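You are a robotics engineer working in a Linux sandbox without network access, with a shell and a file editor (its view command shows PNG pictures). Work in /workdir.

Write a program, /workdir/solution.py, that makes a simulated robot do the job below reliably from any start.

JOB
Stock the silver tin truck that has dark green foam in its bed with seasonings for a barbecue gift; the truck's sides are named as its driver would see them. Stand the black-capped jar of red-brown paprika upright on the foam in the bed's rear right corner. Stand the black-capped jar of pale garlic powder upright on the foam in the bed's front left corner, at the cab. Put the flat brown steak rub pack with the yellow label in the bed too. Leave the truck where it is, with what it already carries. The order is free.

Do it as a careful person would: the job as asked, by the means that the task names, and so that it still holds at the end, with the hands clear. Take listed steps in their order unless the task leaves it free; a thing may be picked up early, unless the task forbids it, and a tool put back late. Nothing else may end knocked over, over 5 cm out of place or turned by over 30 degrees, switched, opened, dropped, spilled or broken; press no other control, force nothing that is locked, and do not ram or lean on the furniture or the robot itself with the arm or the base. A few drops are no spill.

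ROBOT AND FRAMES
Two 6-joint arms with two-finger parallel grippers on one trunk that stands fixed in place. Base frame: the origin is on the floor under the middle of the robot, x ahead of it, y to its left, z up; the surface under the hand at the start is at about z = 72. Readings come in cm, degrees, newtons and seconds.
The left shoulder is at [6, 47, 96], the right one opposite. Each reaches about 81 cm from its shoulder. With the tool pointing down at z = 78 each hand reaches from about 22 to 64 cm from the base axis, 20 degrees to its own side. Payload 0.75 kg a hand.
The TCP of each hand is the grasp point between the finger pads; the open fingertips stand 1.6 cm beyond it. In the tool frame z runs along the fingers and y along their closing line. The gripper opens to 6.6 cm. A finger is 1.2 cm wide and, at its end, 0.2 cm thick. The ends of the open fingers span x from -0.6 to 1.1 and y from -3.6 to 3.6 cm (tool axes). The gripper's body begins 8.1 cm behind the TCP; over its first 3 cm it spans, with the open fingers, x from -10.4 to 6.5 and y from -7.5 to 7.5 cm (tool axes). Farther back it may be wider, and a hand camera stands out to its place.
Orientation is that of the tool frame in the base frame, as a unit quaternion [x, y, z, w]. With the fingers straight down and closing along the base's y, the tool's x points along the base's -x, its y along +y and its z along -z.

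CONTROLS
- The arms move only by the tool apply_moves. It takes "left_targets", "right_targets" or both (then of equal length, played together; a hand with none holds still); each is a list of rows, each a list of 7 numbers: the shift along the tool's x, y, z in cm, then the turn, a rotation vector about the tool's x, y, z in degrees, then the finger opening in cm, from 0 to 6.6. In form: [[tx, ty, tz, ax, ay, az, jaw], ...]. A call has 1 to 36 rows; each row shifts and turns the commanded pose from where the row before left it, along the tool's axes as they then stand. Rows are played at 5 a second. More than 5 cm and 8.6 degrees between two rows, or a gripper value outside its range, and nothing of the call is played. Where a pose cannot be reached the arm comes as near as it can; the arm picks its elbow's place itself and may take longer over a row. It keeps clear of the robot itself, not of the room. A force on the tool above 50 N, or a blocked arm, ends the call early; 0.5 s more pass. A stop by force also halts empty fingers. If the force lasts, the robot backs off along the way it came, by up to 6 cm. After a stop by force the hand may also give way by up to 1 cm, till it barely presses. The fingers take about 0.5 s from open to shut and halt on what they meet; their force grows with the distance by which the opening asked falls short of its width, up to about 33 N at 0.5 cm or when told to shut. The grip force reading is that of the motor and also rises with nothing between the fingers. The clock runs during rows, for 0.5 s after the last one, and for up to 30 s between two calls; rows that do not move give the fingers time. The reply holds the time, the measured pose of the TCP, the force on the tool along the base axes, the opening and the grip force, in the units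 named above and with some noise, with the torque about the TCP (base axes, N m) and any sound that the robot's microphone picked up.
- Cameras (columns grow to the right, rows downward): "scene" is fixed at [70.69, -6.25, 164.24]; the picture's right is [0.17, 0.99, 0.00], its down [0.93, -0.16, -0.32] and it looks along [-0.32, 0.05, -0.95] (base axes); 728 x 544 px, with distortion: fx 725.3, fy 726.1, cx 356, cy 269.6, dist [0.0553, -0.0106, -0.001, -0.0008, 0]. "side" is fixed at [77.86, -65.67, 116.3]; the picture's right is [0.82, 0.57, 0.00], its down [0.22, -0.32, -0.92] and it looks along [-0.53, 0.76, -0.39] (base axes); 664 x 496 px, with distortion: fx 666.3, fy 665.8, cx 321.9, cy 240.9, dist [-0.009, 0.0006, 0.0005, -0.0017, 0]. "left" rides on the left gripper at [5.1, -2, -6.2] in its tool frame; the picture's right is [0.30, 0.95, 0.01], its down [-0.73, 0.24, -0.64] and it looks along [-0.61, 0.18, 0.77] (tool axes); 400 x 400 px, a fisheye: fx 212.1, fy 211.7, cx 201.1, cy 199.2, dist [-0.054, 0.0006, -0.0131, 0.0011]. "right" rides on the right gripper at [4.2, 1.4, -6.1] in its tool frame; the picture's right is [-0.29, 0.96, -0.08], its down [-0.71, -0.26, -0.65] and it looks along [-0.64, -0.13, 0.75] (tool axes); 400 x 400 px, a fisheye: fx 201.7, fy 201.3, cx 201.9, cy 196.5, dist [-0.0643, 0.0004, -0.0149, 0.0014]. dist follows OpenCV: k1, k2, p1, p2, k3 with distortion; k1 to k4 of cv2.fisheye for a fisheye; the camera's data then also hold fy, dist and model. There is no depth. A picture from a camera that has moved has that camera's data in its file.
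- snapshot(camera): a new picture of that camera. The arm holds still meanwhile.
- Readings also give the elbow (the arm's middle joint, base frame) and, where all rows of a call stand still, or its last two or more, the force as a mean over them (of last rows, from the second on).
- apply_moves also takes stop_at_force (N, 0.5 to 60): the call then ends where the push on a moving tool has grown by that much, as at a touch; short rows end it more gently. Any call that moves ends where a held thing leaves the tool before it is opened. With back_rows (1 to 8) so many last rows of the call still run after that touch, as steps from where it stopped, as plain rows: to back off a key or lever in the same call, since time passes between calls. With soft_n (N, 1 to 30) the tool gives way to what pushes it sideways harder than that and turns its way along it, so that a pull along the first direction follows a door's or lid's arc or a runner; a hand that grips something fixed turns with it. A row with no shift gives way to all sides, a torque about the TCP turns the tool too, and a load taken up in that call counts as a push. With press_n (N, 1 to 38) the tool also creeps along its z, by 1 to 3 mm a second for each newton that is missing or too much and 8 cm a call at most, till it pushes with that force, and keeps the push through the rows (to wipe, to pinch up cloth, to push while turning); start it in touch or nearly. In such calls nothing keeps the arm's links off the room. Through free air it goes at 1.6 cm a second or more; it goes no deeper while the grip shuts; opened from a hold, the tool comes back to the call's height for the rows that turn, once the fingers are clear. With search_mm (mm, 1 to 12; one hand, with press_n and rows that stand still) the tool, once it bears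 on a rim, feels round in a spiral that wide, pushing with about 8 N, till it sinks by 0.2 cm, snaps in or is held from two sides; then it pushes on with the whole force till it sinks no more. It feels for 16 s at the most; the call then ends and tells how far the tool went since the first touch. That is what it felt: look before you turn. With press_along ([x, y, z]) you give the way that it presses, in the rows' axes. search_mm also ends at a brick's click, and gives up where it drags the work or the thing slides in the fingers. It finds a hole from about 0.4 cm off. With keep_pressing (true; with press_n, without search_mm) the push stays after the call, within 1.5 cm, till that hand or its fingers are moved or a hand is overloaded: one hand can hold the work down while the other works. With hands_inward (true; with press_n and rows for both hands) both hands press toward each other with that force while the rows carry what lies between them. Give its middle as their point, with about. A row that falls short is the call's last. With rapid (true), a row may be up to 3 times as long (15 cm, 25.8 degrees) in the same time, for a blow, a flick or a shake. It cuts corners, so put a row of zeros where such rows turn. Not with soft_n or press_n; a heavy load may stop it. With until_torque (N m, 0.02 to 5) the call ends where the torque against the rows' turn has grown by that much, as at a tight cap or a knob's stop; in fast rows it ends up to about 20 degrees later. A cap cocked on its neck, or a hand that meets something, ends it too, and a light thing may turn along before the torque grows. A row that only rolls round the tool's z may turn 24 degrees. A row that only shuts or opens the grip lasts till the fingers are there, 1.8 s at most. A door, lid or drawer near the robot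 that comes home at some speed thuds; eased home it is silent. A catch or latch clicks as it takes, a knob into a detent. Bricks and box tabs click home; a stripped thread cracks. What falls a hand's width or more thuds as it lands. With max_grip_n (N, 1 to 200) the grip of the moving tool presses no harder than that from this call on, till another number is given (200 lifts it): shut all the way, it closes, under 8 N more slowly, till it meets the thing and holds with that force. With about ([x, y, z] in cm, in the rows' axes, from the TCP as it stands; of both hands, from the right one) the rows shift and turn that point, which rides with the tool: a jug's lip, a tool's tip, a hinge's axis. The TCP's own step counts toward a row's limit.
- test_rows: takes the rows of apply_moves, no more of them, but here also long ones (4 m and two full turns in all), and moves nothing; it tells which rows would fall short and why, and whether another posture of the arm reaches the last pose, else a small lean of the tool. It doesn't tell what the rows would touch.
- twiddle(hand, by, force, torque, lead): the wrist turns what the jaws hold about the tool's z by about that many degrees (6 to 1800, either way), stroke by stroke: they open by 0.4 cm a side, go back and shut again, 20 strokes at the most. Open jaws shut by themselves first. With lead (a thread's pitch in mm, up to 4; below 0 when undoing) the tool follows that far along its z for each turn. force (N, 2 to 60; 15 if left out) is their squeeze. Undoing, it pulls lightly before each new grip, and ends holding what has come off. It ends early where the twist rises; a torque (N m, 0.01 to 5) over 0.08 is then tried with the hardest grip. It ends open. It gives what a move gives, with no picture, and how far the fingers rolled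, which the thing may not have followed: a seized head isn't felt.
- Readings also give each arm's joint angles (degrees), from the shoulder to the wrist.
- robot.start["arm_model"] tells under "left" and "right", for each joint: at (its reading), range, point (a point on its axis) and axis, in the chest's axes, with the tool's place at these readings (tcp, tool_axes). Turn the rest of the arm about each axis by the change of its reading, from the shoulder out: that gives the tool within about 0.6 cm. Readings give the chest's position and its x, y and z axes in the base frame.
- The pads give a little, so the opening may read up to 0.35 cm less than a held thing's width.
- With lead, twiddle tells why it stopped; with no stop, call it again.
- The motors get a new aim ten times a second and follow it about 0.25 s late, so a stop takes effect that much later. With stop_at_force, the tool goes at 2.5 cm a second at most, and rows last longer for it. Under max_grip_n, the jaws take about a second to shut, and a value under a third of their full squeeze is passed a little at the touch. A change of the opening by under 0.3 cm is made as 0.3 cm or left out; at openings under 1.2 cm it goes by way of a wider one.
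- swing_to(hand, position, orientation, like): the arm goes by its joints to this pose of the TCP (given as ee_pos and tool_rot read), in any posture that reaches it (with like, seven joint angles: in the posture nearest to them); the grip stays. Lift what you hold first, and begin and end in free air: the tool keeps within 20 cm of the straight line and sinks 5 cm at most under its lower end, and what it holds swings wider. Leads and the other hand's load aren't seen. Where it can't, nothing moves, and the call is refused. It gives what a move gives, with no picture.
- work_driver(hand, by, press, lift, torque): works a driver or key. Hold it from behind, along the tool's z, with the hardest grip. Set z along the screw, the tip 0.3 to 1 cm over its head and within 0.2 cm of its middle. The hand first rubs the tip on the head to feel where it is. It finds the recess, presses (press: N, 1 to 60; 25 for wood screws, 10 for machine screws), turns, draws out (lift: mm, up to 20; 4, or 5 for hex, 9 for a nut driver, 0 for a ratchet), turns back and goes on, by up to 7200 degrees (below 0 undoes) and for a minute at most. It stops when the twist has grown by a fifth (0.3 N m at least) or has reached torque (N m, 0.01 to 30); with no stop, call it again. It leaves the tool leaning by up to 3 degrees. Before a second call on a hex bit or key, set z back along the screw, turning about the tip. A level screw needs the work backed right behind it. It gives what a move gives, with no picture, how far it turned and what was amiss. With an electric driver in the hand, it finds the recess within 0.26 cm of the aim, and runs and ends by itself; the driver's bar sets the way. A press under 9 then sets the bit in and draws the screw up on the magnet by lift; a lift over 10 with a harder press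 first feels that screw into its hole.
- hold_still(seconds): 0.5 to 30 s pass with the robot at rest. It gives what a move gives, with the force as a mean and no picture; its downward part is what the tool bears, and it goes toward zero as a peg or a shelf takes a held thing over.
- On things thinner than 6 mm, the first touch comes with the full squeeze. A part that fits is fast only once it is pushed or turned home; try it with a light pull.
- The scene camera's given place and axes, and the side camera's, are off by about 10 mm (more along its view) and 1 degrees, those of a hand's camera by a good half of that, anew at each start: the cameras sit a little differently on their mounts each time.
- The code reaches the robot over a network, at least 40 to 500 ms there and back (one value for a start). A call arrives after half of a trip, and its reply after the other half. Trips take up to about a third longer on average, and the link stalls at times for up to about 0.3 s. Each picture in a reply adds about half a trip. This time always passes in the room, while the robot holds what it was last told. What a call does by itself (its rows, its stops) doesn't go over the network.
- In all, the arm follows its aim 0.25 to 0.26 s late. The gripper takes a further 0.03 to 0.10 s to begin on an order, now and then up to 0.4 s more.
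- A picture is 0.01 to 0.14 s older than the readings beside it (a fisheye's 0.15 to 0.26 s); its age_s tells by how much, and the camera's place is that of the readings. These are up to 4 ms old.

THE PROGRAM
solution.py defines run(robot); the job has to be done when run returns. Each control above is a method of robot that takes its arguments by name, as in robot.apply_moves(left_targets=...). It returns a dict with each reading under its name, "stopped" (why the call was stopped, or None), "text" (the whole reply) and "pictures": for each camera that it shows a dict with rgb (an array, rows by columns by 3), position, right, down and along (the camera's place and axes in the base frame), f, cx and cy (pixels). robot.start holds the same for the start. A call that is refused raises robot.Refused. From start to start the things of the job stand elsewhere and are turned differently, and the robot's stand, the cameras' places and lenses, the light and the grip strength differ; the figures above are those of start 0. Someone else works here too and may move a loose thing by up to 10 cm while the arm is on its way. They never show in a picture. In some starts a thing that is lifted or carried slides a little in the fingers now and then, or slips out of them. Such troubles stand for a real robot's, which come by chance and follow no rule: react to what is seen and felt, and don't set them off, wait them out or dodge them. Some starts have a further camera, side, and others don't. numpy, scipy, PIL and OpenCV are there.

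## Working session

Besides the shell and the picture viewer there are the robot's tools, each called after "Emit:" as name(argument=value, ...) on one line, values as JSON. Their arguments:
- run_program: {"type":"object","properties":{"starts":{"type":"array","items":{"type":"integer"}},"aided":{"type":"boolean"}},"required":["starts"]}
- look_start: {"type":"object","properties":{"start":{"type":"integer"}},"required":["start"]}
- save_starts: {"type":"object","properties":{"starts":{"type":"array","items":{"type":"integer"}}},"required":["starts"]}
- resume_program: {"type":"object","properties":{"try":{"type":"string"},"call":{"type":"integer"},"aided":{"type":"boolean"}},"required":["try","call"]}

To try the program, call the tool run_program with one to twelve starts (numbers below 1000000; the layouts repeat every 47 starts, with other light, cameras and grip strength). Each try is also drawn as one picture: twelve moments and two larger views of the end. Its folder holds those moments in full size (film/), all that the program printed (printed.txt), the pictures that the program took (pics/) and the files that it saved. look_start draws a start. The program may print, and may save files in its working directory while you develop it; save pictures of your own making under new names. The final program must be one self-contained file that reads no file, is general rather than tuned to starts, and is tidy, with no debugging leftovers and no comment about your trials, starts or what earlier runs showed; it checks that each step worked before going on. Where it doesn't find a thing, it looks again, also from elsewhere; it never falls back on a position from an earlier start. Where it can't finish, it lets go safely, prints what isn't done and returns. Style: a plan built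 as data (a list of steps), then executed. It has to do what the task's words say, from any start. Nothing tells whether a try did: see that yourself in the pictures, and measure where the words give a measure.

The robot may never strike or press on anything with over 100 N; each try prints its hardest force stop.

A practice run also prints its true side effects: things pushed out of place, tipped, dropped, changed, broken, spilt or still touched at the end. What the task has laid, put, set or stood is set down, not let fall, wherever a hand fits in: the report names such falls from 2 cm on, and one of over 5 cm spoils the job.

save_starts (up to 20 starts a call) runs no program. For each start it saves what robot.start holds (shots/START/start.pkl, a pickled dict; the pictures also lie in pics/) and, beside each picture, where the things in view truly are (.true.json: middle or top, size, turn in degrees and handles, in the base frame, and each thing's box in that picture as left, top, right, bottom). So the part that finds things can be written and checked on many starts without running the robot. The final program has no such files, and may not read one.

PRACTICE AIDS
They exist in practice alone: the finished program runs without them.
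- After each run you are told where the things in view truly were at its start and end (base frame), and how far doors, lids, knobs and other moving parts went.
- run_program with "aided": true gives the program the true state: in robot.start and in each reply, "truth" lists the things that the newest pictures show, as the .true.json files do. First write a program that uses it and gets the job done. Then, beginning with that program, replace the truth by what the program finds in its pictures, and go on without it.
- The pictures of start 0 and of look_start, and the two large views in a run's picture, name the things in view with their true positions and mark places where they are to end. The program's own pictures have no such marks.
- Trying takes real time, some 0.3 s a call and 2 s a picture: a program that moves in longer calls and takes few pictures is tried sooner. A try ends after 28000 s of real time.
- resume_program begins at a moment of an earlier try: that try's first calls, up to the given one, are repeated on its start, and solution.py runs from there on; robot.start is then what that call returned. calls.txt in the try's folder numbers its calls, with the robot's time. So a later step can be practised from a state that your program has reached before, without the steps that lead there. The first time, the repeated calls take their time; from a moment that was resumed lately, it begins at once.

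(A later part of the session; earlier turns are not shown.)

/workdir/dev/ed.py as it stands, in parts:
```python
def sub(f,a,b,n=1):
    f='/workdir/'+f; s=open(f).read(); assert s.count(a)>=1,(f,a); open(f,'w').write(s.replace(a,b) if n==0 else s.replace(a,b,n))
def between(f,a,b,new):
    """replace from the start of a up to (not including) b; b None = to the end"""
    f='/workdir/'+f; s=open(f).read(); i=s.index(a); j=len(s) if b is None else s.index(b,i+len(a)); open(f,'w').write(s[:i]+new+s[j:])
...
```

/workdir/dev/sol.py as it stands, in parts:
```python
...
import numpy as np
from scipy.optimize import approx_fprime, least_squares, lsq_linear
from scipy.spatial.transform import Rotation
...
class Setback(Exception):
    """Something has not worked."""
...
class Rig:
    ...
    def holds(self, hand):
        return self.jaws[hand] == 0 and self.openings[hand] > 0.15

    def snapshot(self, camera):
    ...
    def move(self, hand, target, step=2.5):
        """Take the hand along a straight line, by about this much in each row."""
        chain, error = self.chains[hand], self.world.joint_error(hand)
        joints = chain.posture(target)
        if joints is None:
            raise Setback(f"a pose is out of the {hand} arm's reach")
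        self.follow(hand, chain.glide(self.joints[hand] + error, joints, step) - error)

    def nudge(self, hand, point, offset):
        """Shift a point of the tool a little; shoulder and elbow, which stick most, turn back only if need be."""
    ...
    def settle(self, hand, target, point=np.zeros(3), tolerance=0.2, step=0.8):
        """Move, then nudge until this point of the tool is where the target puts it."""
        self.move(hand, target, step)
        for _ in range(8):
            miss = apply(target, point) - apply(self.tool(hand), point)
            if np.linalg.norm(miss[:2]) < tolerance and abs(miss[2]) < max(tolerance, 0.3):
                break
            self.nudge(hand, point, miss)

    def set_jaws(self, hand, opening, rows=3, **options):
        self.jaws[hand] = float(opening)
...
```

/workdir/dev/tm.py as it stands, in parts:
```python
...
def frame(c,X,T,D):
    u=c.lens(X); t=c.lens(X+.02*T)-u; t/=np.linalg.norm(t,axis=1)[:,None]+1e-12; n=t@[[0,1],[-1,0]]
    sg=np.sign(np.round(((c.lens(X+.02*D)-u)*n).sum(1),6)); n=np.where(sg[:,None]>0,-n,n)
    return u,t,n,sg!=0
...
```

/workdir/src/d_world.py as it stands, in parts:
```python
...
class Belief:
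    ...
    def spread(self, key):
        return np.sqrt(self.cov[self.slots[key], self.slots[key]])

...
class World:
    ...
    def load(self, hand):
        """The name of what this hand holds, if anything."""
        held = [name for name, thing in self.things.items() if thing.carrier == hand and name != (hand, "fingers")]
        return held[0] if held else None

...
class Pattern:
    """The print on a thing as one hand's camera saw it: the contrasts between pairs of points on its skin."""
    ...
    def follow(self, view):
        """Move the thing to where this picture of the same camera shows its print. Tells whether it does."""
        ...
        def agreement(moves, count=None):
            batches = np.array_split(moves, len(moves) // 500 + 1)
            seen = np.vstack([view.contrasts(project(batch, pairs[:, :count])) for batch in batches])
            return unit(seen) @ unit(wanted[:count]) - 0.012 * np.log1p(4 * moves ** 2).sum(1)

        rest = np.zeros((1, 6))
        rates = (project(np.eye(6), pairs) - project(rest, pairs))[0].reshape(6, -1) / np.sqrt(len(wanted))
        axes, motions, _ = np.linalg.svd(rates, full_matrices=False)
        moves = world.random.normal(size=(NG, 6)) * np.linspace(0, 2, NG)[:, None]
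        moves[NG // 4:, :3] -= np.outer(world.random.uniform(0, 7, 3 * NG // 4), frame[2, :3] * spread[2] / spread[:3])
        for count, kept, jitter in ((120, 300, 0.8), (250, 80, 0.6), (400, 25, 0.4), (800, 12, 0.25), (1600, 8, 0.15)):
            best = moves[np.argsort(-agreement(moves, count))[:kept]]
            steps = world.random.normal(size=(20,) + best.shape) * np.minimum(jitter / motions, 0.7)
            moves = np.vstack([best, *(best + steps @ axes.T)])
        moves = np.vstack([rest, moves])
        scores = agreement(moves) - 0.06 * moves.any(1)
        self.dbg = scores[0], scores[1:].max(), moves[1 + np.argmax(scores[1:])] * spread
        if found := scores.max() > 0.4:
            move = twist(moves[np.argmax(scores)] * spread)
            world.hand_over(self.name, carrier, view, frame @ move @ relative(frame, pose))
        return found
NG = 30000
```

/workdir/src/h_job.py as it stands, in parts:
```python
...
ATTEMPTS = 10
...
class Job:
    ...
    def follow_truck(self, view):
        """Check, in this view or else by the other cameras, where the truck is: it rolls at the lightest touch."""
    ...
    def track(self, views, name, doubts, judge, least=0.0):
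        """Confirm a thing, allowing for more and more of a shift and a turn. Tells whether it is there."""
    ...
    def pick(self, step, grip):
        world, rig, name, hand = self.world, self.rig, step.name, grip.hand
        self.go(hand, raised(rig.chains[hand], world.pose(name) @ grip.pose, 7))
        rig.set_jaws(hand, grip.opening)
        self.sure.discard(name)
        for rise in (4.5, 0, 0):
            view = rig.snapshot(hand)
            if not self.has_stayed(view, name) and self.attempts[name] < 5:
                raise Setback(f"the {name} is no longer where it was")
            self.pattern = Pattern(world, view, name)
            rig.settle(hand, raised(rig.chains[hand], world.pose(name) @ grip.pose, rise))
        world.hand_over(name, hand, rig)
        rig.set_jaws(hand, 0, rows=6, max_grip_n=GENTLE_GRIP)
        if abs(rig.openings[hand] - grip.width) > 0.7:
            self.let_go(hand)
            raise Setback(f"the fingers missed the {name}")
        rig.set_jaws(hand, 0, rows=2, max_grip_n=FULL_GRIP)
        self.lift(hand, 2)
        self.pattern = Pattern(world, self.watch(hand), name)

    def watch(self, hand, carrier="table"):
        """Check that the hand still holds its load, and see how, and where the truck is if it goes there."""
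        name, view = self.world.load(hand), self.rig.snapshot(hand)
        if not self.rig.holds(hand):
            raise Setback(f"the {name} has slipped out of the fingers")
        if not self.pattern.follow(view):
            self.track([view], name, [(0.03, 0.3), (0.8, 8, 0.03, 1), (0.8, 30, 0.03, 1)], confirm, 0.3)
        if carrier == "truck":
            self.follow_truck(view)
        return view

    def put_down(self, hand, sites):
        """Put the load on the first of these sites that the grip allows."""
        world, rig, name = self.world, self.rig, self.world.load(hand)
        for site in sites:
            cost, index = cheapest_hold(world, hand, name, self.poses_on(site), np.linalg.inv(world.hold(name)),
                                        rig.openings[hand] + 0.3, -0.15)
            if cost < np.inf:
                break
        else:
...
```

```bash
cd /workdir; cat src/b_shapes.py src/c_view.py src/e_finder.py
```

```text
# ---------------------------------------------------------------- shapes

BRIGHT, COOL = 0, 1     # the picture channels in which edges are sought

# Ranges of log brightness, log red/green and log green/blue, all relative to the table.
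COLOURS = {
    "black": [(-4.0, -0.05, -0.05), (-1.15, 0.09, 0.09)],
    "neutral": [(-4.0, -0.06, -0.05), (1.0, 0.05, 0.08)],
    "brown": [(-1.3, 0.09, 0.07), (-0.3, 0.38, 0.34)],
    "warm": [(-1.4, 0.02, 0.11), (0.1, 0.35, 1.5)],
    "cold": [(-4.0, -1.0, -1.0), (1.0, 0.04, 0.18)],
    "foam": [(-1.6, -0.22, 0.05), (-0.7, -0.1, 0.18)],
    "tin": [(-1.0, -0.06, -0.05), (-0.35, 0.01, 0.04)],
    "bare": [(-0.3, -0.04, -0.04), (1.0, 0.04, 0.04)],
}


@dataclass
class Edge:
    """Points along an edge, their tangents, and the side on which the channel is lower."""
    points: np.ndarray
    tangents: np.ndarray
    low_side: np.ndarray
    channel: int = BRIGHT


def lattice(xs, ys, zs):
    return np.array(list(itertools.product(xs, ys, zs)), float)


def line(start, end, low_side, channel=BRIGHT, spacing=0.35):
    start, span = np.array(start, float), np.subtract(end, start)
    count = max(3, int(np.linalg.norm(span) / spacing))
    points = start + np.outer((np.arange(count) + 0.5) / count, span)
    return Edge(points, np.tile(unit(span), (count, 1)), np.tile(low_side, (count, 1)), channel)


def arc(centre, radius, first, last, inward=1, upward=0, channel=BRIGHT):
    count = max(3, int(np.radians(last - first) * radius / 0.3))
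    angles = first + (last - first) * (np.arange(count) + 0.5) / count
    spokes = level(angles)
    return Edge(centre + radius * spokes, level(angles + 90), upward * Z - inward * spokes, channel)


def box_outline(eye, box, channel=BRIGHT):
    """The edges of a box that stand against the background."""
    box = np.array(box, float)
    facing = np.array([eye < box[0], eye > box[1]])
    edges = []
    for axis, a, b in itertools.product(range(3), (0, 1), (0, 1)):
        i, j = (axis + 1) % 3, (axis + 2) % 3
        if facing[a, i] != facing[b, j]:
            ends, inward = box.copy(), np.zeros(3)
            ends[:, i], ends[:, j] = box[a, i], box[b, j]
            inward[[i, j]] = 1 - 2 * a, 1 - 2 * b
            edges.append(line(*ends, inward, channel))
    return edges


def crossings(origins, directions, boxes):
    """How far along each ray it enters and leaves each box."""
    reach = (boxes - origins[:, None, None]) / (directions[:, None, None] + 1e-9)
    return reach.min(2).max(2), reach.max(2).min(2)


def beside(edges, eye, box):
    """Those parts of the edges that the eye sees neither before nor behind the box."""
    parts = []
    for edge in edges:
        enter, leave = crossings(edge.points, eye - edge.points, box[None])
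        keep = enter[:, 0] > leave[:, 0]
        parts.append(Edge(edge.points[keep], edge.tangents[keep], edge.low_side[keep], edge.channel))
    return parts


UPRIGHT = np.eye(4)


def lying(length, thickness, roll=0):
    """The pose of a thing that lies along y with its middle over the origin."""
    return shift(0, length / 2, thickness / 2) @ turn(90 * X) @ turn(roll * Z)


@dataclass
class Hold:
    """A way to take a thing near its top."""
    spins: tuple    # the hand's headings in the thing's frame
    width: float
    depth: float    # of the grasp point below the top
    retreat: float  # of the hand from that point
    cost: float


class Shape:
    """A model with edges(eye) and, if it is searched for, coloured patches(eyes)."""
    stretches = np.zeros((0, 3))    # the ways in which its size varies
    stretch_spread = []
    grows_with_workplace = True
    least_match = 0.45              # the share of its edges that a picture has to show
    least_support = 0.4             # what two close views of it on the table have to give
    foot = 0.0                      # the height of its origin over what it stands on
    screens = np.zeros((0, 2, 3))   # boxes that hide what is behind them
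    solids = np.zeros((0, 2, 3))    # boxes that the hands keep out of
    is_round = False


class Truck(Shape):
    """Origin in the middle of the foam's top, x towards the cab, y to the driver's left."""
    stretches, stretch_spread = np.ones((1, 3)), [0.015]
    foot = 4.55
    bed = np.array([8.05, 5.25])
    key_point, key_colour = np.array([0, -1.5, 0]), "foam"
    postures = [UPRIGHT]
    screens = np.array([
        [(8.15, -5.2, -3), (12.7, 5.2, 6.65)], [(12.4, -4.9, -3), (17.7, 4.9, 2.6)],
        [(-7.8, -5.1, -3.5), (8.3, 5.1, -0.3)], [(-7.95, -5.1, -1), (-7.9, 5.1, 1.1)],
        [(-7.8, 5.25, -1), (7.9, 5.3, 1.1)], [(-7.8, -5.3, -1), (7.9, -5.25, 1.1)],
        [(-7.8, -6.2, 1.3), (7.9, -5.8, 1.35)], [(-3.5, 2.1, 0), (0, 5.1, 6.7)],
        [(0, 4.3, 0), (6.2, 6.6, 2.8)], [(-8.2, 3.2, 0), (-3, 5.1, 1.4)]])
    solids = np.array([
        [(8.05, -5.4, -5), (13, 5.4, 6.8)], [(13, -5.4, -5), (19.2, 5.4, 3)], [(12, -7.5, -5), (18.5, 7.5, 2)],
        [(-8.3, -7.5, -5), (13, 7.5, -0.3)], [(-8.3, -6.5, -1), (-8.05, 6.5, 1.5)], [(-8.3, -6.5, -1), (8, -5.25, 1.7)],
        [(-8.3, 4.8, -1), (8, 6.5, 2.9)], [(-3.6, 2.0, 0), (0, 5.2, 6.9)]])

    def edges(self, eye):
        slot = np.array([(0.57, -2.12, -0.14), (4.46, -2.12, -0.14), (4.46, -1.28, -0.14), (0.57, -1.28, -0.14)])
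        edges = [line(a, b, np.cross(Z, b - a)) for a, b in zip(slot, np.roll(slot, -1, axis=0))]
        edges += [arc((2.23, 2.47, -0.14), 1.17, 0, 360), arc((5.86, 2.69, -0.14), 2.08, 0, 360),
                  line((-8.07, -5.29, 1.29), (-8.07, 5.29, 1.29), X)]
        for side in (-1, 1):
            inner, outer = np.array([(0, side * 5.29, 1.24), (0, side * 6.49, 1.66)])
            edges += [line(rim - 7.8 * X, rim + 7.8 * X, inner - outer) for rim in (inner, outer)]
            edges.append(line(inner - 8.16 * X, outer - 8.16 * X, X))
        cab = box_outline(eye, [(8.08, -5.36, 2), (12.92, 5.36, 6.75)])
        hood = box_outline(eye, [(13.2, -5.22, 0), (18.35, 5.22, 2.77)])
        roof = [edge for edge in cab if edge.points[0, 2] > 6]
        pillar = [edge for edge in cab if edge.tangents[0, 2] and edge.points[0, 0] < 9 and edge.points[0, 1] > 0]
        return edges + roof + pillar + [edge for edge in hood if edge.points[0, 2] > 2 and edge.points[-1, 0] > 14]

    def patches(self, eyes):
        return [("foam", lattice([-7, -4], [-4, -1, 1.5], [0])), ("foam", lattice([0, 3, 5.5], [-4, 0], [0])),
                ("tin", lattice([9, 12], [-4, 0, 4], [6.7])), ("tin", lattice([15, 17.3], [-4, 0, 4], [2.9]))]


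class Jar(Shape):
    """Origin in the middle of the foot. The spice shows between the cap and the label's mustard band."""
    stretches, stretch_spread = np.array([(1, 1, 1), (0, 0, 1)]), [0.05, 0.012]
    is_round = True
    height = 9.12
    key_point, key_colour = 8.4 * Z, "black"
    postures = [UPRIGHT, lying(height, 4.0)]
    screens = solids = np.array([[(-1.9, -1.9, 0), (1.9, 1.9, 9.3)]])
    holds = [Hold(range(0, 360, 10), 4.2, depth, 0, cost) for depth, cost in ((1.1, 0), (0.5, 0.8), (-0.1, 2))]

    def __init__(self, red):
        self.red = red

    def fallen(self, roll):
        return lying(self.height, 4.0, roll)

    def edges(self, eye):
        towards = bearing(eye)
        half = np.degrees(np.arccos(min(1, 2.0 / np.hypot(*eye[:2]))))
        near, far = (towards - half, towards + half), (towards + half, towards + 360 - half)
        edges = [arc(self.height * Z, 2.03, *(far if eye[2] > self.height else near), 1, -1)]
        if half > 30:
            front = towards - 0.7 * half, towards + 0.7 * half
            edges += [arc(0.1 * Z, 1.87, *(far if eye[2] < 0 else near), 1, 1),
                      arc(7.26 * Z, 2.02, *front, 0, 1), arc(4.49 * Z, 1.97, *front, 0, 1, COOL)]
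            for out in level(np.array(near)):
                edges += [line(2.02 * out + 7.4 * Z, 2.02 * out + 8.9 * Z, -out),
                          line(1.97 * out + 0.4 * Z, 1.97 * out + 6.1 * Z, -out)]
        return edges

    def skin(self, eye, across, up):
        return 1.97 * level(bearing(eye) + 52 * across) + np.multiply.outer(4.2 + 3.9 * up, Z)

    def front(self, eyes, heights):
        """Points at these heights on the side that faces each eye."""
        spokes = level(bearing(eyes.T)[:, None] + np.linspace(-50, 50, 5))
        return np.concatenate([1.97 * spokes + height * Z for height in heights], axis=1)

    def patches(self, eyes):
        return [("black", lattice([-0.9, 0.9], [-0.9, 0.9], [8.7])), ("black", self.front(eyes, [8.2])),
                ("warm", self.front(eyes, [5.3, 6.4])), ("neutral", self.front(eyes, [1.2, 3.2]))]


class Pack(Shape):
    """Origin in the middle of the foot, x along its width; a thin seam stands on its top."""
    stretches, stretch_spread = np.array([(1, 0, 0), (0, 0, 1)]), [0.028, 0.028]
    least_match, least_support = 0.38, 0.6
    height = 8.5
    key_point, key_colour = 5.5 * Z, "brown"
    postures = [UPRIGHT, lying(height, 1.16), lying(height, 3.6, 90)]
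    screens = solids = np.array([[(-1.85, -0.6, 0), (1.85, 0.6, 8.7)]])
    holds = [Hold((0, 180), 1.2, 1.8, 0, 0), Hold((90, 270), 3.7, 1.8, 0, 1.5), Hold((90, 270), 3.7, 2, 1.45, 2),
             Hold((90, 270), 3.7, 2, 1.8, 3)]
    body = np.array([(-1.74, -0.5, 0.03), (1.74, 0.5, 7.73)])
    seam = np.array([(-1.77, -0.16, 7.9), (1.77, 0.16, 8.45)])

    def fallen(self, roll):
        return self.postures[1 + round(roll / 90) % 2]

    def edges(self, eye):
        outline = box_outline(eye, self.body) + box_outline(eye, self.body, COOL)
        return beside(outline, eye, self.seam) + beside(box_outline(eye, self.seam), eye, self.body)

    def skin(self, eye, across, up):
        diagonal = np.array([-1.45, 0.4, 0]) * np.sign(eye)
        inner = np.outer(across, diagonal) + np.outer(3.9 + 3.6 * up, Z)
        outward = (eye - inner) * (1, 1, 0)
        return inner + outward * crossings(inner, outward, self.body[None])[1]

    def patches(self, eyes):
        across = level(bearing(eyes.T) + 90)[:, None]
        flank, spine = across * (1.6 + 1.4 * np.abs(across[..., :1])), lattice([0], [0], [0, 2, 4, 6])
        return [("brown", lattice([-1.3, 0, 1.3], [0], [4.5, 6, 7.3])), ("warm", lattice([-1.3, 0, 1.3], [0], [1, 2.6])),
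                ("cold", spine + flank), ("cold", spine - flank)]


class Fingers(Shape):
    """Both fingers of a hand, in the tool's frame."""
    grows_with_workplace = False
    least_match = 0.55
    middle = 0.35   # where the pads' middle lies along x

    def __init__(self, opening):
        self.half = opening / 2
        slabs = np.array([[(-0.4 - 0.15 * back, self.half - 0.15, 0.8 - back),
                           (1.3 + 0.2 * back, self.half + 0.8 + 0.5 * back, 1.8 - back)] for back in range(10)])
        self.screens = np.vstack([slabs, slabs * (1, -1, 1)])
        corners = np.vstack([lattice([-0.2 - 0.22 * back, 0.9 + 0.22 * back],
                                     [self.half, self.half + 0.2 + 0.38 * back], [1.6 - back])
                             for back in (0, 0.7, 1.5, 2.5, 3.5, 5, 7)])
        self.corners = np.vstack([corners, corners * (1, -1, 1)])

    def edges(self, eye):
        lines = np.array([[(-0.05, -0.03, 1.6), (0.75, -0.03, 1.6), -Z],
                          [(-0.07, -0.03, 1.5), (-1.65, 0.39, -3), (1, 0.2, 0)],
                          [(0.99, -0.02, 1.5), (1.73, 1.4, -2), (-1, -1, 0)]])
        lines[:, :2, 1] += self.half
        return [line(*parts, spacing=0.2) for parts in np.vstack([lines, lines * (1, -1, 1)])]


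# ---------------------------------------------------------------- pictures

def sample(image, pixels):
    """Interpolated values at an array of pixel positions; zero outside the picture."""
    flat = pixels.reshape(-1, 2).astype(np.float32)
    padded = np.zeros((len(flat) // 1024 + 1, 1024, 2), np.float32)
    padded.reshape(-1, 2)[:len(flat)] = flat
    values = cv2.remap(image, padded, None, cv2.INTER_LINEAR)
    depth = image.shape[2:]
    return values.reshape((-1,) + depth)[:len(flat)].reshape(pixels.shape[:-1] + depth)


class View:
    """A picture, its lens, and the joint angles and openings of both arms at that moment."""

    def __init__(self, camera, picture, joints, openings):
        self.camera, self.picture, self.joints, self.openings = camera, picture, joints, openings
        self.pose = camera_pose(picture)
        self.focal = np.array([picture["f"], picture.get("fy", picture["f"])])
        self.centre = np.array([picture["cx"], picture["cy"]])
        self.distortion = picture.get("dist", np.zeros(5))
        self.fisheye = picture.get("model") == "fisheye"
        rgb = np.asarray(picture["rgb"], np.float32)
        bright = cv2.GaussianBlur(rgb.mean(2), (0, 0), 0.7)
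        smooth = cv2.GaussianBlur(rgb, (0, 0), 1.0)
        self.inside = np.zeros_like(bright)
        self.inside[3:-3, 3:-3] = 1
        if self.fisheye:
            rows, columns = np.indices(bright.shape)
            rim = np.linalg.norm(self.project(apply(turn(62 * Y), Z)) - self.centre)
            self.inside *= np.hypot(columns - self.centre[0], rows - self.centre[1]) < rim
        lit = (self.inside > 0) & (bright > np.median(bright[self.inside > 0]))
        self.white = np.median(smooth[lit], axis=0)
        balanced = smooth * self.white.mean() / self.white
        self.channels = np.dstack([bright, balanced[..., 2] - balanced[..., 0]])
        self.shades = np.log(bright + 18)
        self.gain = self.inside / (bright + 18)
        red, green, blue = np.moveaxis(np.log(smooth / self.white + 0.04), 2, 0)
        self.tints = np.dstack([(red + green + blue) / 3, red - green, green - blue])
        self.colour_maps = {}

    def colour(self, name, pixels):
        """How well each of these pixels fits this colour, from 0 to 1."""
        if name not in self.colour_maps:
            excess = (self.tints - np.clip(self.tints, *COLOURS[name])) / (0.25, 0.04, 0.06)
            self.colour_maps[name] = (255 * self.inside * np.exp(-np.sum(excess ** 2, 2))).astype(np.uint8)
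        return sample(self.colour_maps[name], pixels) / np.float32(255)

    def project(self, points):
        """Pixels of points that are given in the camera's frame."""
        x, y, z = np.moveaxis(points, -1, 0)
        if self.fisheye:
            radius = np.hypot(x, y) + 1e-9
            angle = np.arctan2(radius, z)
            bend = np.polyval([*self.distortion[::-1], 1], np.minimum(angle, 1.3) ** 2)
            plane = points[..., :2] * (angle * bend / radius)[..., None]
        else:
            k1, k2, p1, p2, k3 = self.distortion
            x, y = np.clip([x, y] / np.maximum(z, 1e-3), -2, 2)
            square = x * x + y * y
            bend = np.polyval([k3, k2, k1, 1], np.minimum(square, 1))
            plane = np.stack([x * bend + 2 * p1 * x * y + p2 * (square + 2 * x * x),
                              y * bend + 2 * p2 * x * y + p1 * (square + 2 * y * y)], -1)
        return plane * self.focal + self.centre

    def contrasts(self, pixels):
        """How much brighter the first pixel of each pair is than the second, from -1 to 1."""
        first, second = sample(self.shades, pixels)
        return np.tanh((first - second) / 0.3)

    def slopes(self, channel, blur):
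        """The gradient of a channel in relation to the local brightness."""
        image = cv2.GaussianBlur(self.channels[..., channel], (0, 0), blur)
        gradient = np.dstack([cv2.Sobel(image, cv2.CV_32F, 1, 0), cv2.Sobel(image, cv2.CV_32F, 0, 1)])
        return gradient * (self.gain * np.hypot(1, blur) / 8).astype(np.float32)[..., None]

    def find_edges(self, pixels, normals, channels, reach):
        """The offset of the likeliest rising edge along each normal, and its strength (0 to 1)."""
        offsets = np.arange(-reach - 1, reach + 1.1, 0.5)
        across = pixels[:, None] + offsets[:, None] * normals[:, None]
        along = np.multiply.outer([-1.5, 0, 1.5], normals @ [[0, 1], [-1, 0]])[:, :, None]
        index = np.arange(len(pixels))
        profile = sample(self.channels, across + along).mean(0)[index, :, channels]
        slope = profile[:, 2:] - profile[:, :-2]
        before, middle, after = slope[:, :-2], slope[:, 1:-1], slope[:, 2:]
        strength = middle * sample(self.gain, across[:, 2:-2])
        strength *= (middle >= before) & (middle > after) & (strength > 0.012)
        offsets = offsets[2:-2]
        best = index, np.argmax(strength * np.exp(-(offsets / reach) ** 2), axis=1)
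        curve = np.minimum(before[best] - 2 * middle[best] + after[best], -1e-6)
        fraction = np.clip(0.25 * (before[best] - after[best]) / curve, -0.5, 0.5)
        return offsets[best[1]] + fraction, np.minimum(strength[best] / 0.06, 1)


def camera_pose(picture):
    axes = np.column_stack([picture["right"], picture["down"], picture["along"]])
    return pose_of(picture["position"], Rotation.from_matrix(axes).as_matrix())


# ---------------------------------------------------------------- finding things

def in_bed(world, points):
    if "truck" not in world.things:
        return np.zeros(np.shape(points)[:-1], bool)
    local = apply(np.linalg.inv(world.placement("truck")), points)
    return np.all(np.abs(local[..., :2]) < Truck.bed, axis=-1)


def resemblance(world, view, shape, placements):
    """How well the colours in the view agree with the shape in each of these placements."""
    eyes = (np.linalg.inv(placements) @ world.camera(view)[:, 3])[:, :3]
    scores = 1.0
    for colour, points in shape.patches(eyes):
        placed = points @ placements[:, :3, :3].transpose(0, 2, 1) + placements[:, None, :3, 3]
        scores = scores * view.colour(colour, world.pixels(view, placed)).mean(1)
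    return np.sqrt(scores)


def likely_poses(world, views, shape, posture, refuted):
    """A few poses, on the table or on the foam, at which the views show the shape's colours."""
    xs, ys = np.arange(19.5, 74, 0.5), np.arange(-60, 60, 0.5)
    floor = lattice(xs, ys, [world.table_height()])
    floor[:, 2] += Truck.foot * in_bed(world, floor)
    footing = shift(z=shape.foot)
    key = apply(posture @ footing, shape.key_point)
    evidence = 0
    for view in views:
        seen = view.colour(shape.key_colour, world.pixels(view, floor + key * Z)).reshape(len(xs), -1)
        evidence += cv2.morphologyEx(cv2.GaussianBlur(seen, (0, 0), 1.5), cv2.MORPH_TOPHAT, np.ones((25, 25)))
    spots = floor[np.argsort(-evidence.ravel())[:1500]]
    yaws = [0] if shape.is_round and lean(posture) < 1 else range(0, 360, 15)
    poses = np.tile([turn(yaw * Z) @ shift(*-key[:2]) @ posture for yaw in yaws], (len(spots), 1, 1))
    spots = np.repeat(spots, len(yaws), axis=0)
    poses[:, :3, 3] += spots
    scores = sum(resemblance(world, view, shape, poses @ footing) ** 2 for view in views)
    for pose in refuted:
        scores[np.linalg.norm((poses - pose) @ [*shape.key_point, 1], axis=1) < 2.5] = 0
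    for _ in range(4):
        best = np.argmax(scores)
        if scores[best] > 0.05:
            yield poses[best]
        scores[np.linalg.norm(spots - spots[best], axis=1) < 3] = 0


def shows_other_spice(world, views, name):
    """Whether the strip under a standing jar's cap is plainly red for garlic, or plainly pale for paprika."""
    jar, rednesses, sharpness = world.things[name].shape, [], []
    for view in views:
        placement = world.placement(name, view)
        eyes = relative(placement, world.camera(view))[None, :3, 3]
        label, strip = (world.pixels(view, apply(placement, jar.front(eyes, np.linspace(*span, 6)))).reshape(6, -1, 2)
                        for span in ((1.2, 3.6), (6.0, 7.0)))
        cast, rows = (sample(view.tints, pixels).mean(1) @ (0, 1, -0.5) for pixels in (label, strip))
        rednesses.append(rows.max() - np.clip(cast.mean(), -0.02, 0.02))
        sharpness.append(np.linalg.norm(strip[0, 2] - strip[-1, 2]))
    return max(sharpness) > 3.5 and (np.average(rednesses, weights=np.power(sharpness, 3)) > 0.07) != jar.red


def outline_support(world, views, name):
    """Match a thing in the views by its edges alone."""
    return sum(world.match(view, name, 0.12) for view in views)


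def confirm(world, views, name):
    """Match a thing in the views. Gives how strongly their edges and colours bear it out."""
    shape = world.things[name].shape

    def testimony(view):
        quality = world.match(view, name)
        likeness = resemblance(world, view, shape, world.placement(name, view)[None])[0]
        return quality * likeness * (likeness > 0.2)

    supports = []
    for view in views:
        world.attend(view)
        supports.append(world.best_of(testimony, [view]))
    witnesses = list(itertools.compress(views, supports))
    if witnesses and isinstance(shape, Jar) and lean(world.pose(name, views[0])) < 45:
        return 0.0 if shows_other_spice(world, witnesses, name) else sum(supports)
    return sum(supports)


def suppose(world, name, shape, pose, slide):
    """Enter a thing that rests at about this pose."""
    on_foam = float(name != "truck" and in_bed(world, apply(pose, 4 * Z)))
    world.put(name, shape, "table", relative(world.pose("table"), pose))
    world.doubt(name, slide, 8, 0.03 + 0.1 * (lean(pose) > 45) + 0.4 * on_foam, 6 * on_foam)


def find(world, views, name, shape, refuted=()):
    """Search the views for a thing and enter the best guess in the world. Gives its support, or 0."""
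    def support(pose):
        suppose(world, name, shape, pose, 0.7)
        likeness = [resemblance(world, view, shape, world.placement(name)[None])[0] for view in views]
        return confirm(world, [views[i] for i in np.argsort(likeness)[::-1][:5] if likeness[i] > 0.15], name)

    world.things.pop(name, None)
    guesses = [pose for posture in shape.postures for pose in likely_poses(world, views, shape, posture, refuted)]
    return world.best_of(support, guesses, 0.15)


def find_truck(world, view):
    """Search a view for the truck, in workplaces of all the sizes that are still possible."""
    def support(step):
        world.belief.mean[world.belief.slots["workplace"]] += 0.033 * step
        return find(world, [view], "truck", Truck()) * 0.97 ** abs(step)

    reach = round(1.6 * world.belief.spread("workplace")[0] / 0.033)
    return world.best_of(support, range(-reach, reach + 1))
```

```bash
cd /workdir/dev; cat hook.py rec.py fault.py build.py ed.py o.sh
```

```text
import traceback
_run=run
def run(robot):
    R=Recorder(robot); G=globals(); S=dict(job=None,notes=[],fits=[])
    def pr(*a): R.pr(f"{len(R.LOG)-1:3d} {R.last['time_s']:4.0f}",' '.join(f'{x:.2f}' if isinstance(x,float) else str(x) for x in a))
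    G['pr']=pr
    def tru(n):
        T=R.T; w=S['job'].world
        if n not in w.things or 'truck' not in w.things or n=='truck': return ''
        P=relative(w.pose('truck'),w.pose(n,S['job'].rig)); o=f' est{P[:3,3]} ln{lean(P):.0f}'
        if n in T and 'gift truck bed' in T:
            b=T['gift truck bed']; t=T[n]; c=apply(np.linalg.inv(shift(*b['top'])@turn(b['yaw']*Z)),t['centre'])
            o+=f" err{apply(P,max(t['size'])/2*Z)-c} tilt{t['tilt']} low{t['foot_top_z'][0]-b['top'][2]:.1f}"+('' if t in R.truth else ' (old)')
        return o
    G['tru']=tru
    def dump(w): return copy.deepcopy((w.belief.__dict__,{n:(type(t.shape).__name__,t.shape.__dict__,t.carrier,t.pose) for n,t in w.things.items()}))
    def mark(w):
        e=[e for e in R.LOG if e['kind']=='snap'][-1]; e['world']=dump(w)
    def hook(o,n,pre=None,post=None):
        f=G[n] if o is None else getattr(o,n)
        def g(*a,**k):
            if pre: pre(*a,**k)
            r=f(*a,**k)
            if post: post(r,*a,**k)
            return r
        G.__setitem__(n,g) if o is None else setattr(o,n,g)
    G['hook']=hook
    def notes():
        n,S['notes']=S['notes'],[]; return np.array(n)
    hook(Job,'__init__',post=lambda r,j,*a:S.update(job=j))
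    for n in('survey','locate','pick','put_down','let_go','review'):
        hook(Job,n,pre=lambda j,*a,n=n,**k:pr('>',n,*[getattr(x,'name',getattr(x,'carrier',x)) for x in a[:2] if isinstance(x,(str,Step,Site))]))
    hook(Setback,'__init__',pre=lambda s,*a:pr('!!',*a))
    hook(Fit,'__init__',post=lambda r,f,*a:S.update(fit=f))
    hook(None,'least_squares',post=lambda r,*a,**k:S.update(ls=r))
    hook(World,'calibrate',post=lambda r,w,v:(pr('cal',v[0].camera,float(r),100*w.belief['workplace']),mark(w)))
    def fnd(r,w,v,n,*a):
        N=notes()
        if n=='truck': S.setdefault('ft',[]).append(r)
        else: pr('find',n[:3],N,tru(n))
    hook(None,'find',post=fnd)
    hook(None,'find_truck',post=lambda r,w,v:pr('find truck',np.array(S.pop('ft')),100*w.belief['workplace']))
    hook(None,'confirm',post=lambda r,*a:S['notes'].append(r))
    hook(None,'outline_support',post=lambda r,*a:S['notes'].append(S['fit'].quality))
    hook(Rig,'snapshot',post=lambda r,g,c:R.LOG[-1].update(prior=dump(g.world)))
    def trk(r,j,v,n,*a,**k):
        N=notes(); mark(j.world)
        if n=='truck' and N[0]>.68 and r==N[0]: return
        pr('trk' if len(v)==1 else 'insp',n[:3],v[0].camera[0],float(r),N,tru(n),*([(100*(j.world.scale(n)-1))[[0,2]].round()] if len(v)>1 else []))
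    hook(Job,'track',post=trk)
    def fol(r,p,v):
        f=S.pop('ls',None); mark(p.world)
        if f is None: return pr('pat none')
        pr('pat',p.name[:3],float(1-f.cost),np.round(f.x*(p.SLIP if p.world.things[p.name].carrier in HANDS else p.TIP),1) if np.abs(f.x).max()>.45 else '',tru(p.name))
    hook(Pattern,'follow',post=fol)
    hook(None,'best_grip',post=lambda r,w,n,g,**k:pr('grip',n[:3],'ideal' if k else '',float(r.cost),r.hand,*([round((180-lean(r.pose))*-np.sign(r.pose[2,0])),r.pose[2,3],r.width] if r.pose is not None else [])))
    hook(Rig,'nudge',pre=lambda g,h,p,o:S.setdefault('miss',[]).append(o))
    def stl(r,g,h,t,point=np.zeros(3),*a,**k): pr('settle',*[(10*m).round(1) for m in S.pop('miss',[])+[apply(t,point)-apply(g.tool(h),point)]])
    hook(Rig,'settle',post=stl)
    if 'extra' in G: G['extra'](R,S)
    try: _run(R)
    except Exception: R.pr(traceback.format_exc()[-1200:]); print('CRASH')
    finally:
        for st in PLAN: pr('end',st.name[:3],tru(st.name))
        import resource; u=resource.getrusage(0); pr('mem',u.ru_maxrss//1024,'cpu',round(u.ru_utime))
        R.save()


import pickle
class Recorder:
    def __init__(s,robot): s.r=robot; s.start=robot.start; s.Refused=robot.Refused; s.LOG=[dict(kind='start',r=robot.start)]; s.last=robot.start; s.tag=''; s.T={}; s.tr(robot.start); s.out=open('out.txt','w')
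    def pr(s,*a): print(*a,file=s.out,flush=True)
    def tr(s,r):
        s.truth=r.get('truth',[])
        for t in s.truth: s.T[t['name']]=t
    def apply_moves(s,**k):
        r=s.last=s.r.apply_moves(**k); s.tr(r); s.LOG.append(dict(kind='go',r=r,k=k)); return r
    def snapshot(s,camera):
        r=s.r.snapshot(camera=camera); s.tr(r); s.LOG.append(dict(kind='snap',r=r,cam=camera,tag=s.tag,last=s.last)); return r
    def save(s): pickle.dump(s.LOG,open('log.pkl','wb'))
np.set_printoptions(suppress=True,linewidth=200,precision=2)
def extra(R,S):
    """practice only: my own faults, to exercise the recovery"""
    p=R.start['left_ee_pos']; rng=np.random.default_rng(int(abs(p[0]*100)+abs(p[1]*1e4))+SEED)
    todo={st.name:rng.choice(KINDS) for st in PLAN}; pr('faults',*[f'{k[:3]}:{v}' for k,v in todo.items()])
    if list(p) in PLAIN: todo.clear()
    play=Rig.play
    def faulty(g,hand,rows,**k):
        w=g.world; n=w.load(hand); kind=todo.get(n)
        if kind in('low','mid','slide') and g.holds(hand):
            T=g.tool(hand)
            for i,r in enumerate(rows):
                T=T@twist(np.array(r[:6])); h=(T@w.hold(n))[2,3]-w.table_height()
                if h>dict(low=3.5,mid=7,slide=6)[kind]:
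                    del todo[n]; pr('FAULT',kind,n,float(h)); o=g.openings[hand]
                    if kind=='slide':
                        d=rng.uniform(.7,1.3); t=g.tool(hand); g.move(hand,shift(z=-d)@t); play(g,hand,[[0]*6+[o+.4]]*2+[[0]*7]*4); g.move(hand,t)
                        return play(g,hand,rows)
                    play(g,hand,(rows[:i]+[r[:6]+[o+1] for r in rows[i:i+2]]+[[0]*6+[o+1]]*2+[[0]*7]*4))
                    raise Setback('the held thing left the tool')
        return play(g,hand,rows,**k)
    Rig.play=faulty
    def moved(j,st):
        if todo.get(st.name)=='moved':
            del todo[st.name]; t=j.world.things[st.name]; d=rng.uniform(2,8)*level(rng.uniform(0,360)); t.pose=shift(*d)@t.pose; pr('FAULT moved',d)
    hook(Job,'stock',pre=moved)
SEED=1; KINDS=['slide','mid','slide']
PLAIN=[[34.18, 9.26, 100.08], [32.21, 14.85, 101.53]]
import glob,sys
src=''.join(open(f).read() for f in sorted(glob.glob('/workdir/src/*.py')))
open('/workdir/dev/sol.py','w').write(src)
if len(sys.argv)>1:
    open('/workdir/solution.py','w').write(src+''.join(open('/workdir/dev/'+f).read() for f in sys.argv[1:] if f!='final'))
def sub(f,a,b,n=1):
    f='/workdir/'+f; s=open(f).read(); assert s.count(a)>=1,(f,a); open(f,'w').write(s.replace(a,b) if n==0 else s.replace(a,b,n))
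def between(f,a,b,new):
    """replace from the start of a up to (not including) b; b None = to the end"""
    f='/workdir/'+f; s=open(f).read(); i=s.index(a); j=len(s) if b is None else s.index(b,i+len(a)); open(f,'w').write(s[:i]+new+s[j:])
def add(f,new): open('/workdir/'+f,'a').write(new)
A,B,C,D,E_,F,G,H=[f'src/{n}.py' for n in 'a_geometry b_shapes c_view d_world e_finder f_rig g_planner h_job'.split()]
#!/bin/bash
# o.sh RUN from to [grep]
awk -v a=${2:-0} -v b=${3:-9999} '$1>=a && $1<=b' /workdir/runs/$1/out.txt | grep -E "${4:-.}" | sed -E 's/^ *([0-9]+) +[0-9]+/\1/; s/ +/ /g; s/\[ /[/g; s/ \]/]/g; s/([^0-9])0\./\1./g; s/ ln\[-?\. -?\.\]//; s/ (jar|rub pack)//g' | cut -c1-${W:-150}
```

```bash
cd /workdir/dev; cat sim2.py; cat sim.py | head -40; python3 - <<'E'
import glob,re,numpy as np
rows=[]
for f in sorted(glob.glob('/workdir/runs/01[4-9]_*/out.txt')):
    for l in open(f):
        if ' settle ' in l:
            m=[np.array(x.split(),float)/10 for x in re.findall(r'\[([^\]]*)\]',l)]
            rows.append((np.linalg.norm(m[0]),np.linalg.norm(np.cumsum(m,0),axis=1).max(),len(m),f.split('/')[3],l.split()[0]))
a=np.array([r[:3] for r in rows]); print(len(a)); print(np.percentile(a,[50,90,99,99.5],axis=0))
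for r in sorted(rows,key=lambda r:-r[1])[:22]: print(np.round(r[:3],2),r[3:])
E
```

```text
from sim import *
rng=np.random.default_rng(int(sys.argv[1])); C=collections.Counter()
for i in range(int(sys.argv[2])):
    s=rng.integers(34); st=PLAN[i%3]; k=rng.uniform(-.05,.05); pi=rng.integers(1,len(st.shape.postures)); info=[]
    def alter(T):
        while True:
            p=T[st.name][:2,3]+rng.normal(size=2)*4; P=shift(*p)@turn(rng.uniform(0,360)*Z)@st.shape.postures[pi]
            q=apply(relative(T['truck'],P),[(0,0,0),(0,0,9)])
            if np.all((np.abs(q[:,0]-5.5)>16)|(np.abs(q[:,1])>9.5)) and apply(P,[(0,0,0),(0,0,9)])[:,0].min()>21: break
        T[st.name]=P; info.extend([p.round(),round(bearing(P[:,2]))])
    o,m=sim(s,k,alter,[st]); C[st.name[0],len(S['log']),bool(m)]+=1
    if m or S['gap'][0]<-.1: print(s,st.name[0],pi,*info,o,m or '',S['gap'][1:] if S['gap'][0]<-.1 else '',flush=True)
print(C)
"""ideal robot, ideal perception: checks the planner.  sim.py mode part"""
from off import *
import sol,io,contextlib
class R0:
    Refused=KeyError
    def __init__(s,r0): s.start=r0
S={}
def follow(g,h,path):
    tools=[g.chains[h].forward(j) for j in path]; w=g.world
    if 'truck' in w.things:
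        gap=clearances(w,h,tools,g.openings[h],S.get('cur'))[0].min()
        if gap<S['gap'][0]: S['gap']=(round(gap,2),S.get('cur'),[f.function for f in inspect.stack()[2:5]],tools[-1][:3,3].round())
    S['elbow']=min(S['elbow'],min(j[2] for j in path)); S['bend']=min(S['bend'],min(j[4] for j in path))
    g.joints[h]=path[-1]
def jaws(g,h,o,**k):
    g.jaws[h]=float(o); g.openings[h]=o or S['width']
Rig.follow=follow; Rig.set_jaws=jaws
class V:
    def __init__(s,c,g): s.camera=c; s.joints=dict(g.joints); s.openings=dict(g.openings)
Rig.snapshot=lambda g,c:V(c,g)
class Pat:
    def __init__(s,*a): pass
    def follow(s,v): return True
sol.Pattern=Pat; World.calibrate=lambda *a:1; Job.track=lambda *a,**k:1
def find(w,v,n,shape,*a): w.put(n,shape,'table',S['T'][n]); return 1
sol.find=find; sol.find_truck=lambda w,v:find(w,v,'truck',Truck())
import inspect,re
src=inspect.getsource(sol.bare_spot); src=re.sub(r'    bare = np.max.*?mean\(1\)\n','    bare=1\n',src,flags=re.S); exec(src,sol.__dict__)
pk=Job.pick
def pick(j,st,g):
    S['width']=g.width; S['cur']=st.name; S['log'].append(f"{st.name[0]}{g.hand[0].upper()}{round((180-lean(g.pose))*-np.sign(g.pose[2,0]))}:{g.cost:.0f}"); pk(j,st,g)
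Job.pick=pick
def sim(s,k,alter=None,plan=PLAN):
    r0=pickle.load(open(f'/workdir/shots/{s}/start.pkl','rb')); D=truth(s); b=D['gift truck bed'][0]; f=(1+k)/(b['size'][0]/15.65)
    T={'truck':shift(*f*np.array(b['top'][:2]))@turn(b['yaw']*Z)}
    for st in PLAN: t=D[st.name][0]; T[st.name]=shift(*f*np.array(t['centre'][:2]))@turn(t['yaw']*Z)
    if alter: alter(T)
    S.clear(); S.update(T=T,log=[],gap=(9,),elbow=99,bend=99); j=Job(R0(r0)); j.world.belief.reset('workplace',[0],k); t=time.time()
    with contextlib.redirect_stdout(io.StringIO()) as o: j.execute(plan)
    msgs=collections.Counter(o.getvalue().replace('Setback: ','').splitlines())
749
[[0.15937377 0.15937377 1.        ]
 [0.37685528 0.47226973 2.        ]
 [1.9108913  7.4914649  8.        ]
 [2.12341617 8.93592894 9.        ]]
[ 1.29 11.72  9.  ] ('016_start11', '134')
[ 1.3  11.72  9.  ] ('016_start11', '124')
[1.8  9.28 9.  ] ('019_start13', '326')
[0.94 8.94 9.  ] ('019_start24', '174')
[0.99 8.93 9.  ] ('019_start24', '184')
[1.95 8.03 5.  ] ('019_start11', '268')
[1.87 7.55 5.  ] ('019_start11', '291')
[2.44 7.52 4.  ] ('019_start11', '200')
[2.49 7.46 4.  ] ('019_start11', '211')
[2.18 6.96 5.  ] ('019_start11', '245')
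[2.14 6.55 4.  ] ('019_start11', '233')
[2.12 6.47 4.  ] ('019_start11', '256')
[2.08 6.42 4.  ] ('019_start11', '222')
[2.08 6.25 4.  ] ('019_start11', '279')
[0.99 1.5  2.  ] ('019_start13', '329')
[0.4  1.28 5.  ] ('014_start2', '137')
[1.23 1.23 2.  ] ('019_start7', '202')
[0.27 1.22 6.  ] ('019_start24', '116')
[1.12 1.17 2.  ] ('019_start13', '302')
[0.35 1.14 8.  ] ('019_start26', '201')
[1.04 1.04 2.  ] ('019_start7', '184')
[0.44 0.99 3.  ] ('015_start120', '100')
```

```bash
cd /workdir/dev; cp -r ../src src_019; cat > e1.py <<'E'
from ed import *
sub(A,"from scipy.optimize import approx_fprime, least_squares, lsq_linear","from scipy.optimize import lsq_linear")
sub(D,"\nNG = 30000","")
sub(D,"        self.dbg = scores[0], scores[1:].max(), moves[1 + np.argmax(scores[1:])] * spread\n","")
sub(D,"""        moves = world.random.normal(size=(NG, 6)) * np.linspace(0, 2, NG)[:, None]
        moves[NG // 4:, :3] -= np.outer(world.random.uniform(0, 7, 3 * NG // 4), frame[2, :3] * spread[2] / spread[:3])
""","""        moves = world.random.normal(size=(30000, 6)) * np.linspace(0, 2, 30000)[:, None]
        sinking = np.r_[np.zeros(7500), world.random.uniform(0, 7 * spread[2], 22500)]
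        moves[:, :3] -= np.outer(sinking, frame[2, :3] / spread[:3])
""")
sub(F,"""        self.move(hand, target, step)
        for _ in range(8):
""","""        self.move(hand, target, step)
        strain = np.zeros(3)
        for _ in range(8):
""")
sub(F,"""                break
            self.nudge(hand, point, miss)
""","""                break
            strain += miss
            if np.linalg.norm(strain) > 2.2:
                raise Setback(f"something holds the {hand} hand back")
            self.nudge(hand, point, miss)
""")
sub(H,"""        self.pattern = Pattern(world, self.watch(hand), name)
""","""        self.watch(hand)
""")
between(H,"    def watch(self","    def put_down",'''    def watch(self, hand, carrier="table"):
        """See how the hand holds its load, and where the truck is if it goes there. Tells whether the load was seen."""
        name, view = self.world.load(hand), self.rig.snapshot(hand)
        if not self.rig.holds(hand):
            raise Setback(f"the {name} has slipped out of the fingers")
        doubts = [(0.03, 0.3), (0.8, 8, 0.03, 1), (0.8, 30, 0.03, 1)]
        if seen := self.pattern.follow(view) or self.track([view], name, doubts, confirm, 0.3):
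            self.pattern = Pattern(self.world, view, name)
        if carrier == "truck":
            if not seen and self.attempts[name] < ATTEMPTS // 2:
                raise Setback(f"the {name} has shifted in the fingers")
            self.follow_truck(view)
        return seen

''')
sub(H,"self.attempts[name] < 5","self.attempts[name] < ATTEMPTS // 2")
E
python3 e1.py; sed -n '/def put_down/,/def let_go/p' ../src/h_job.py | head -5; tail -c 200 ../src/d_world.py
```

```text
    def put_down(self, hand, sites):
        """Put the load on the first of these sites that the grip allows."""
        world, rig, name = self.world, self.rig, self.world.load(hand)
        for site in sites:
            cost, index = cheapest_hold(world, hand, name, self.poses_on(site), np.linalg.inv(world.hold(name)),
und := scores.max() > 0.4:
            move = twist(moves[np.argmax(scores)] * spread)
            world.hand_over(self.name, carrier, view, frame @ move @ relative(frame, pose))
        return found
```

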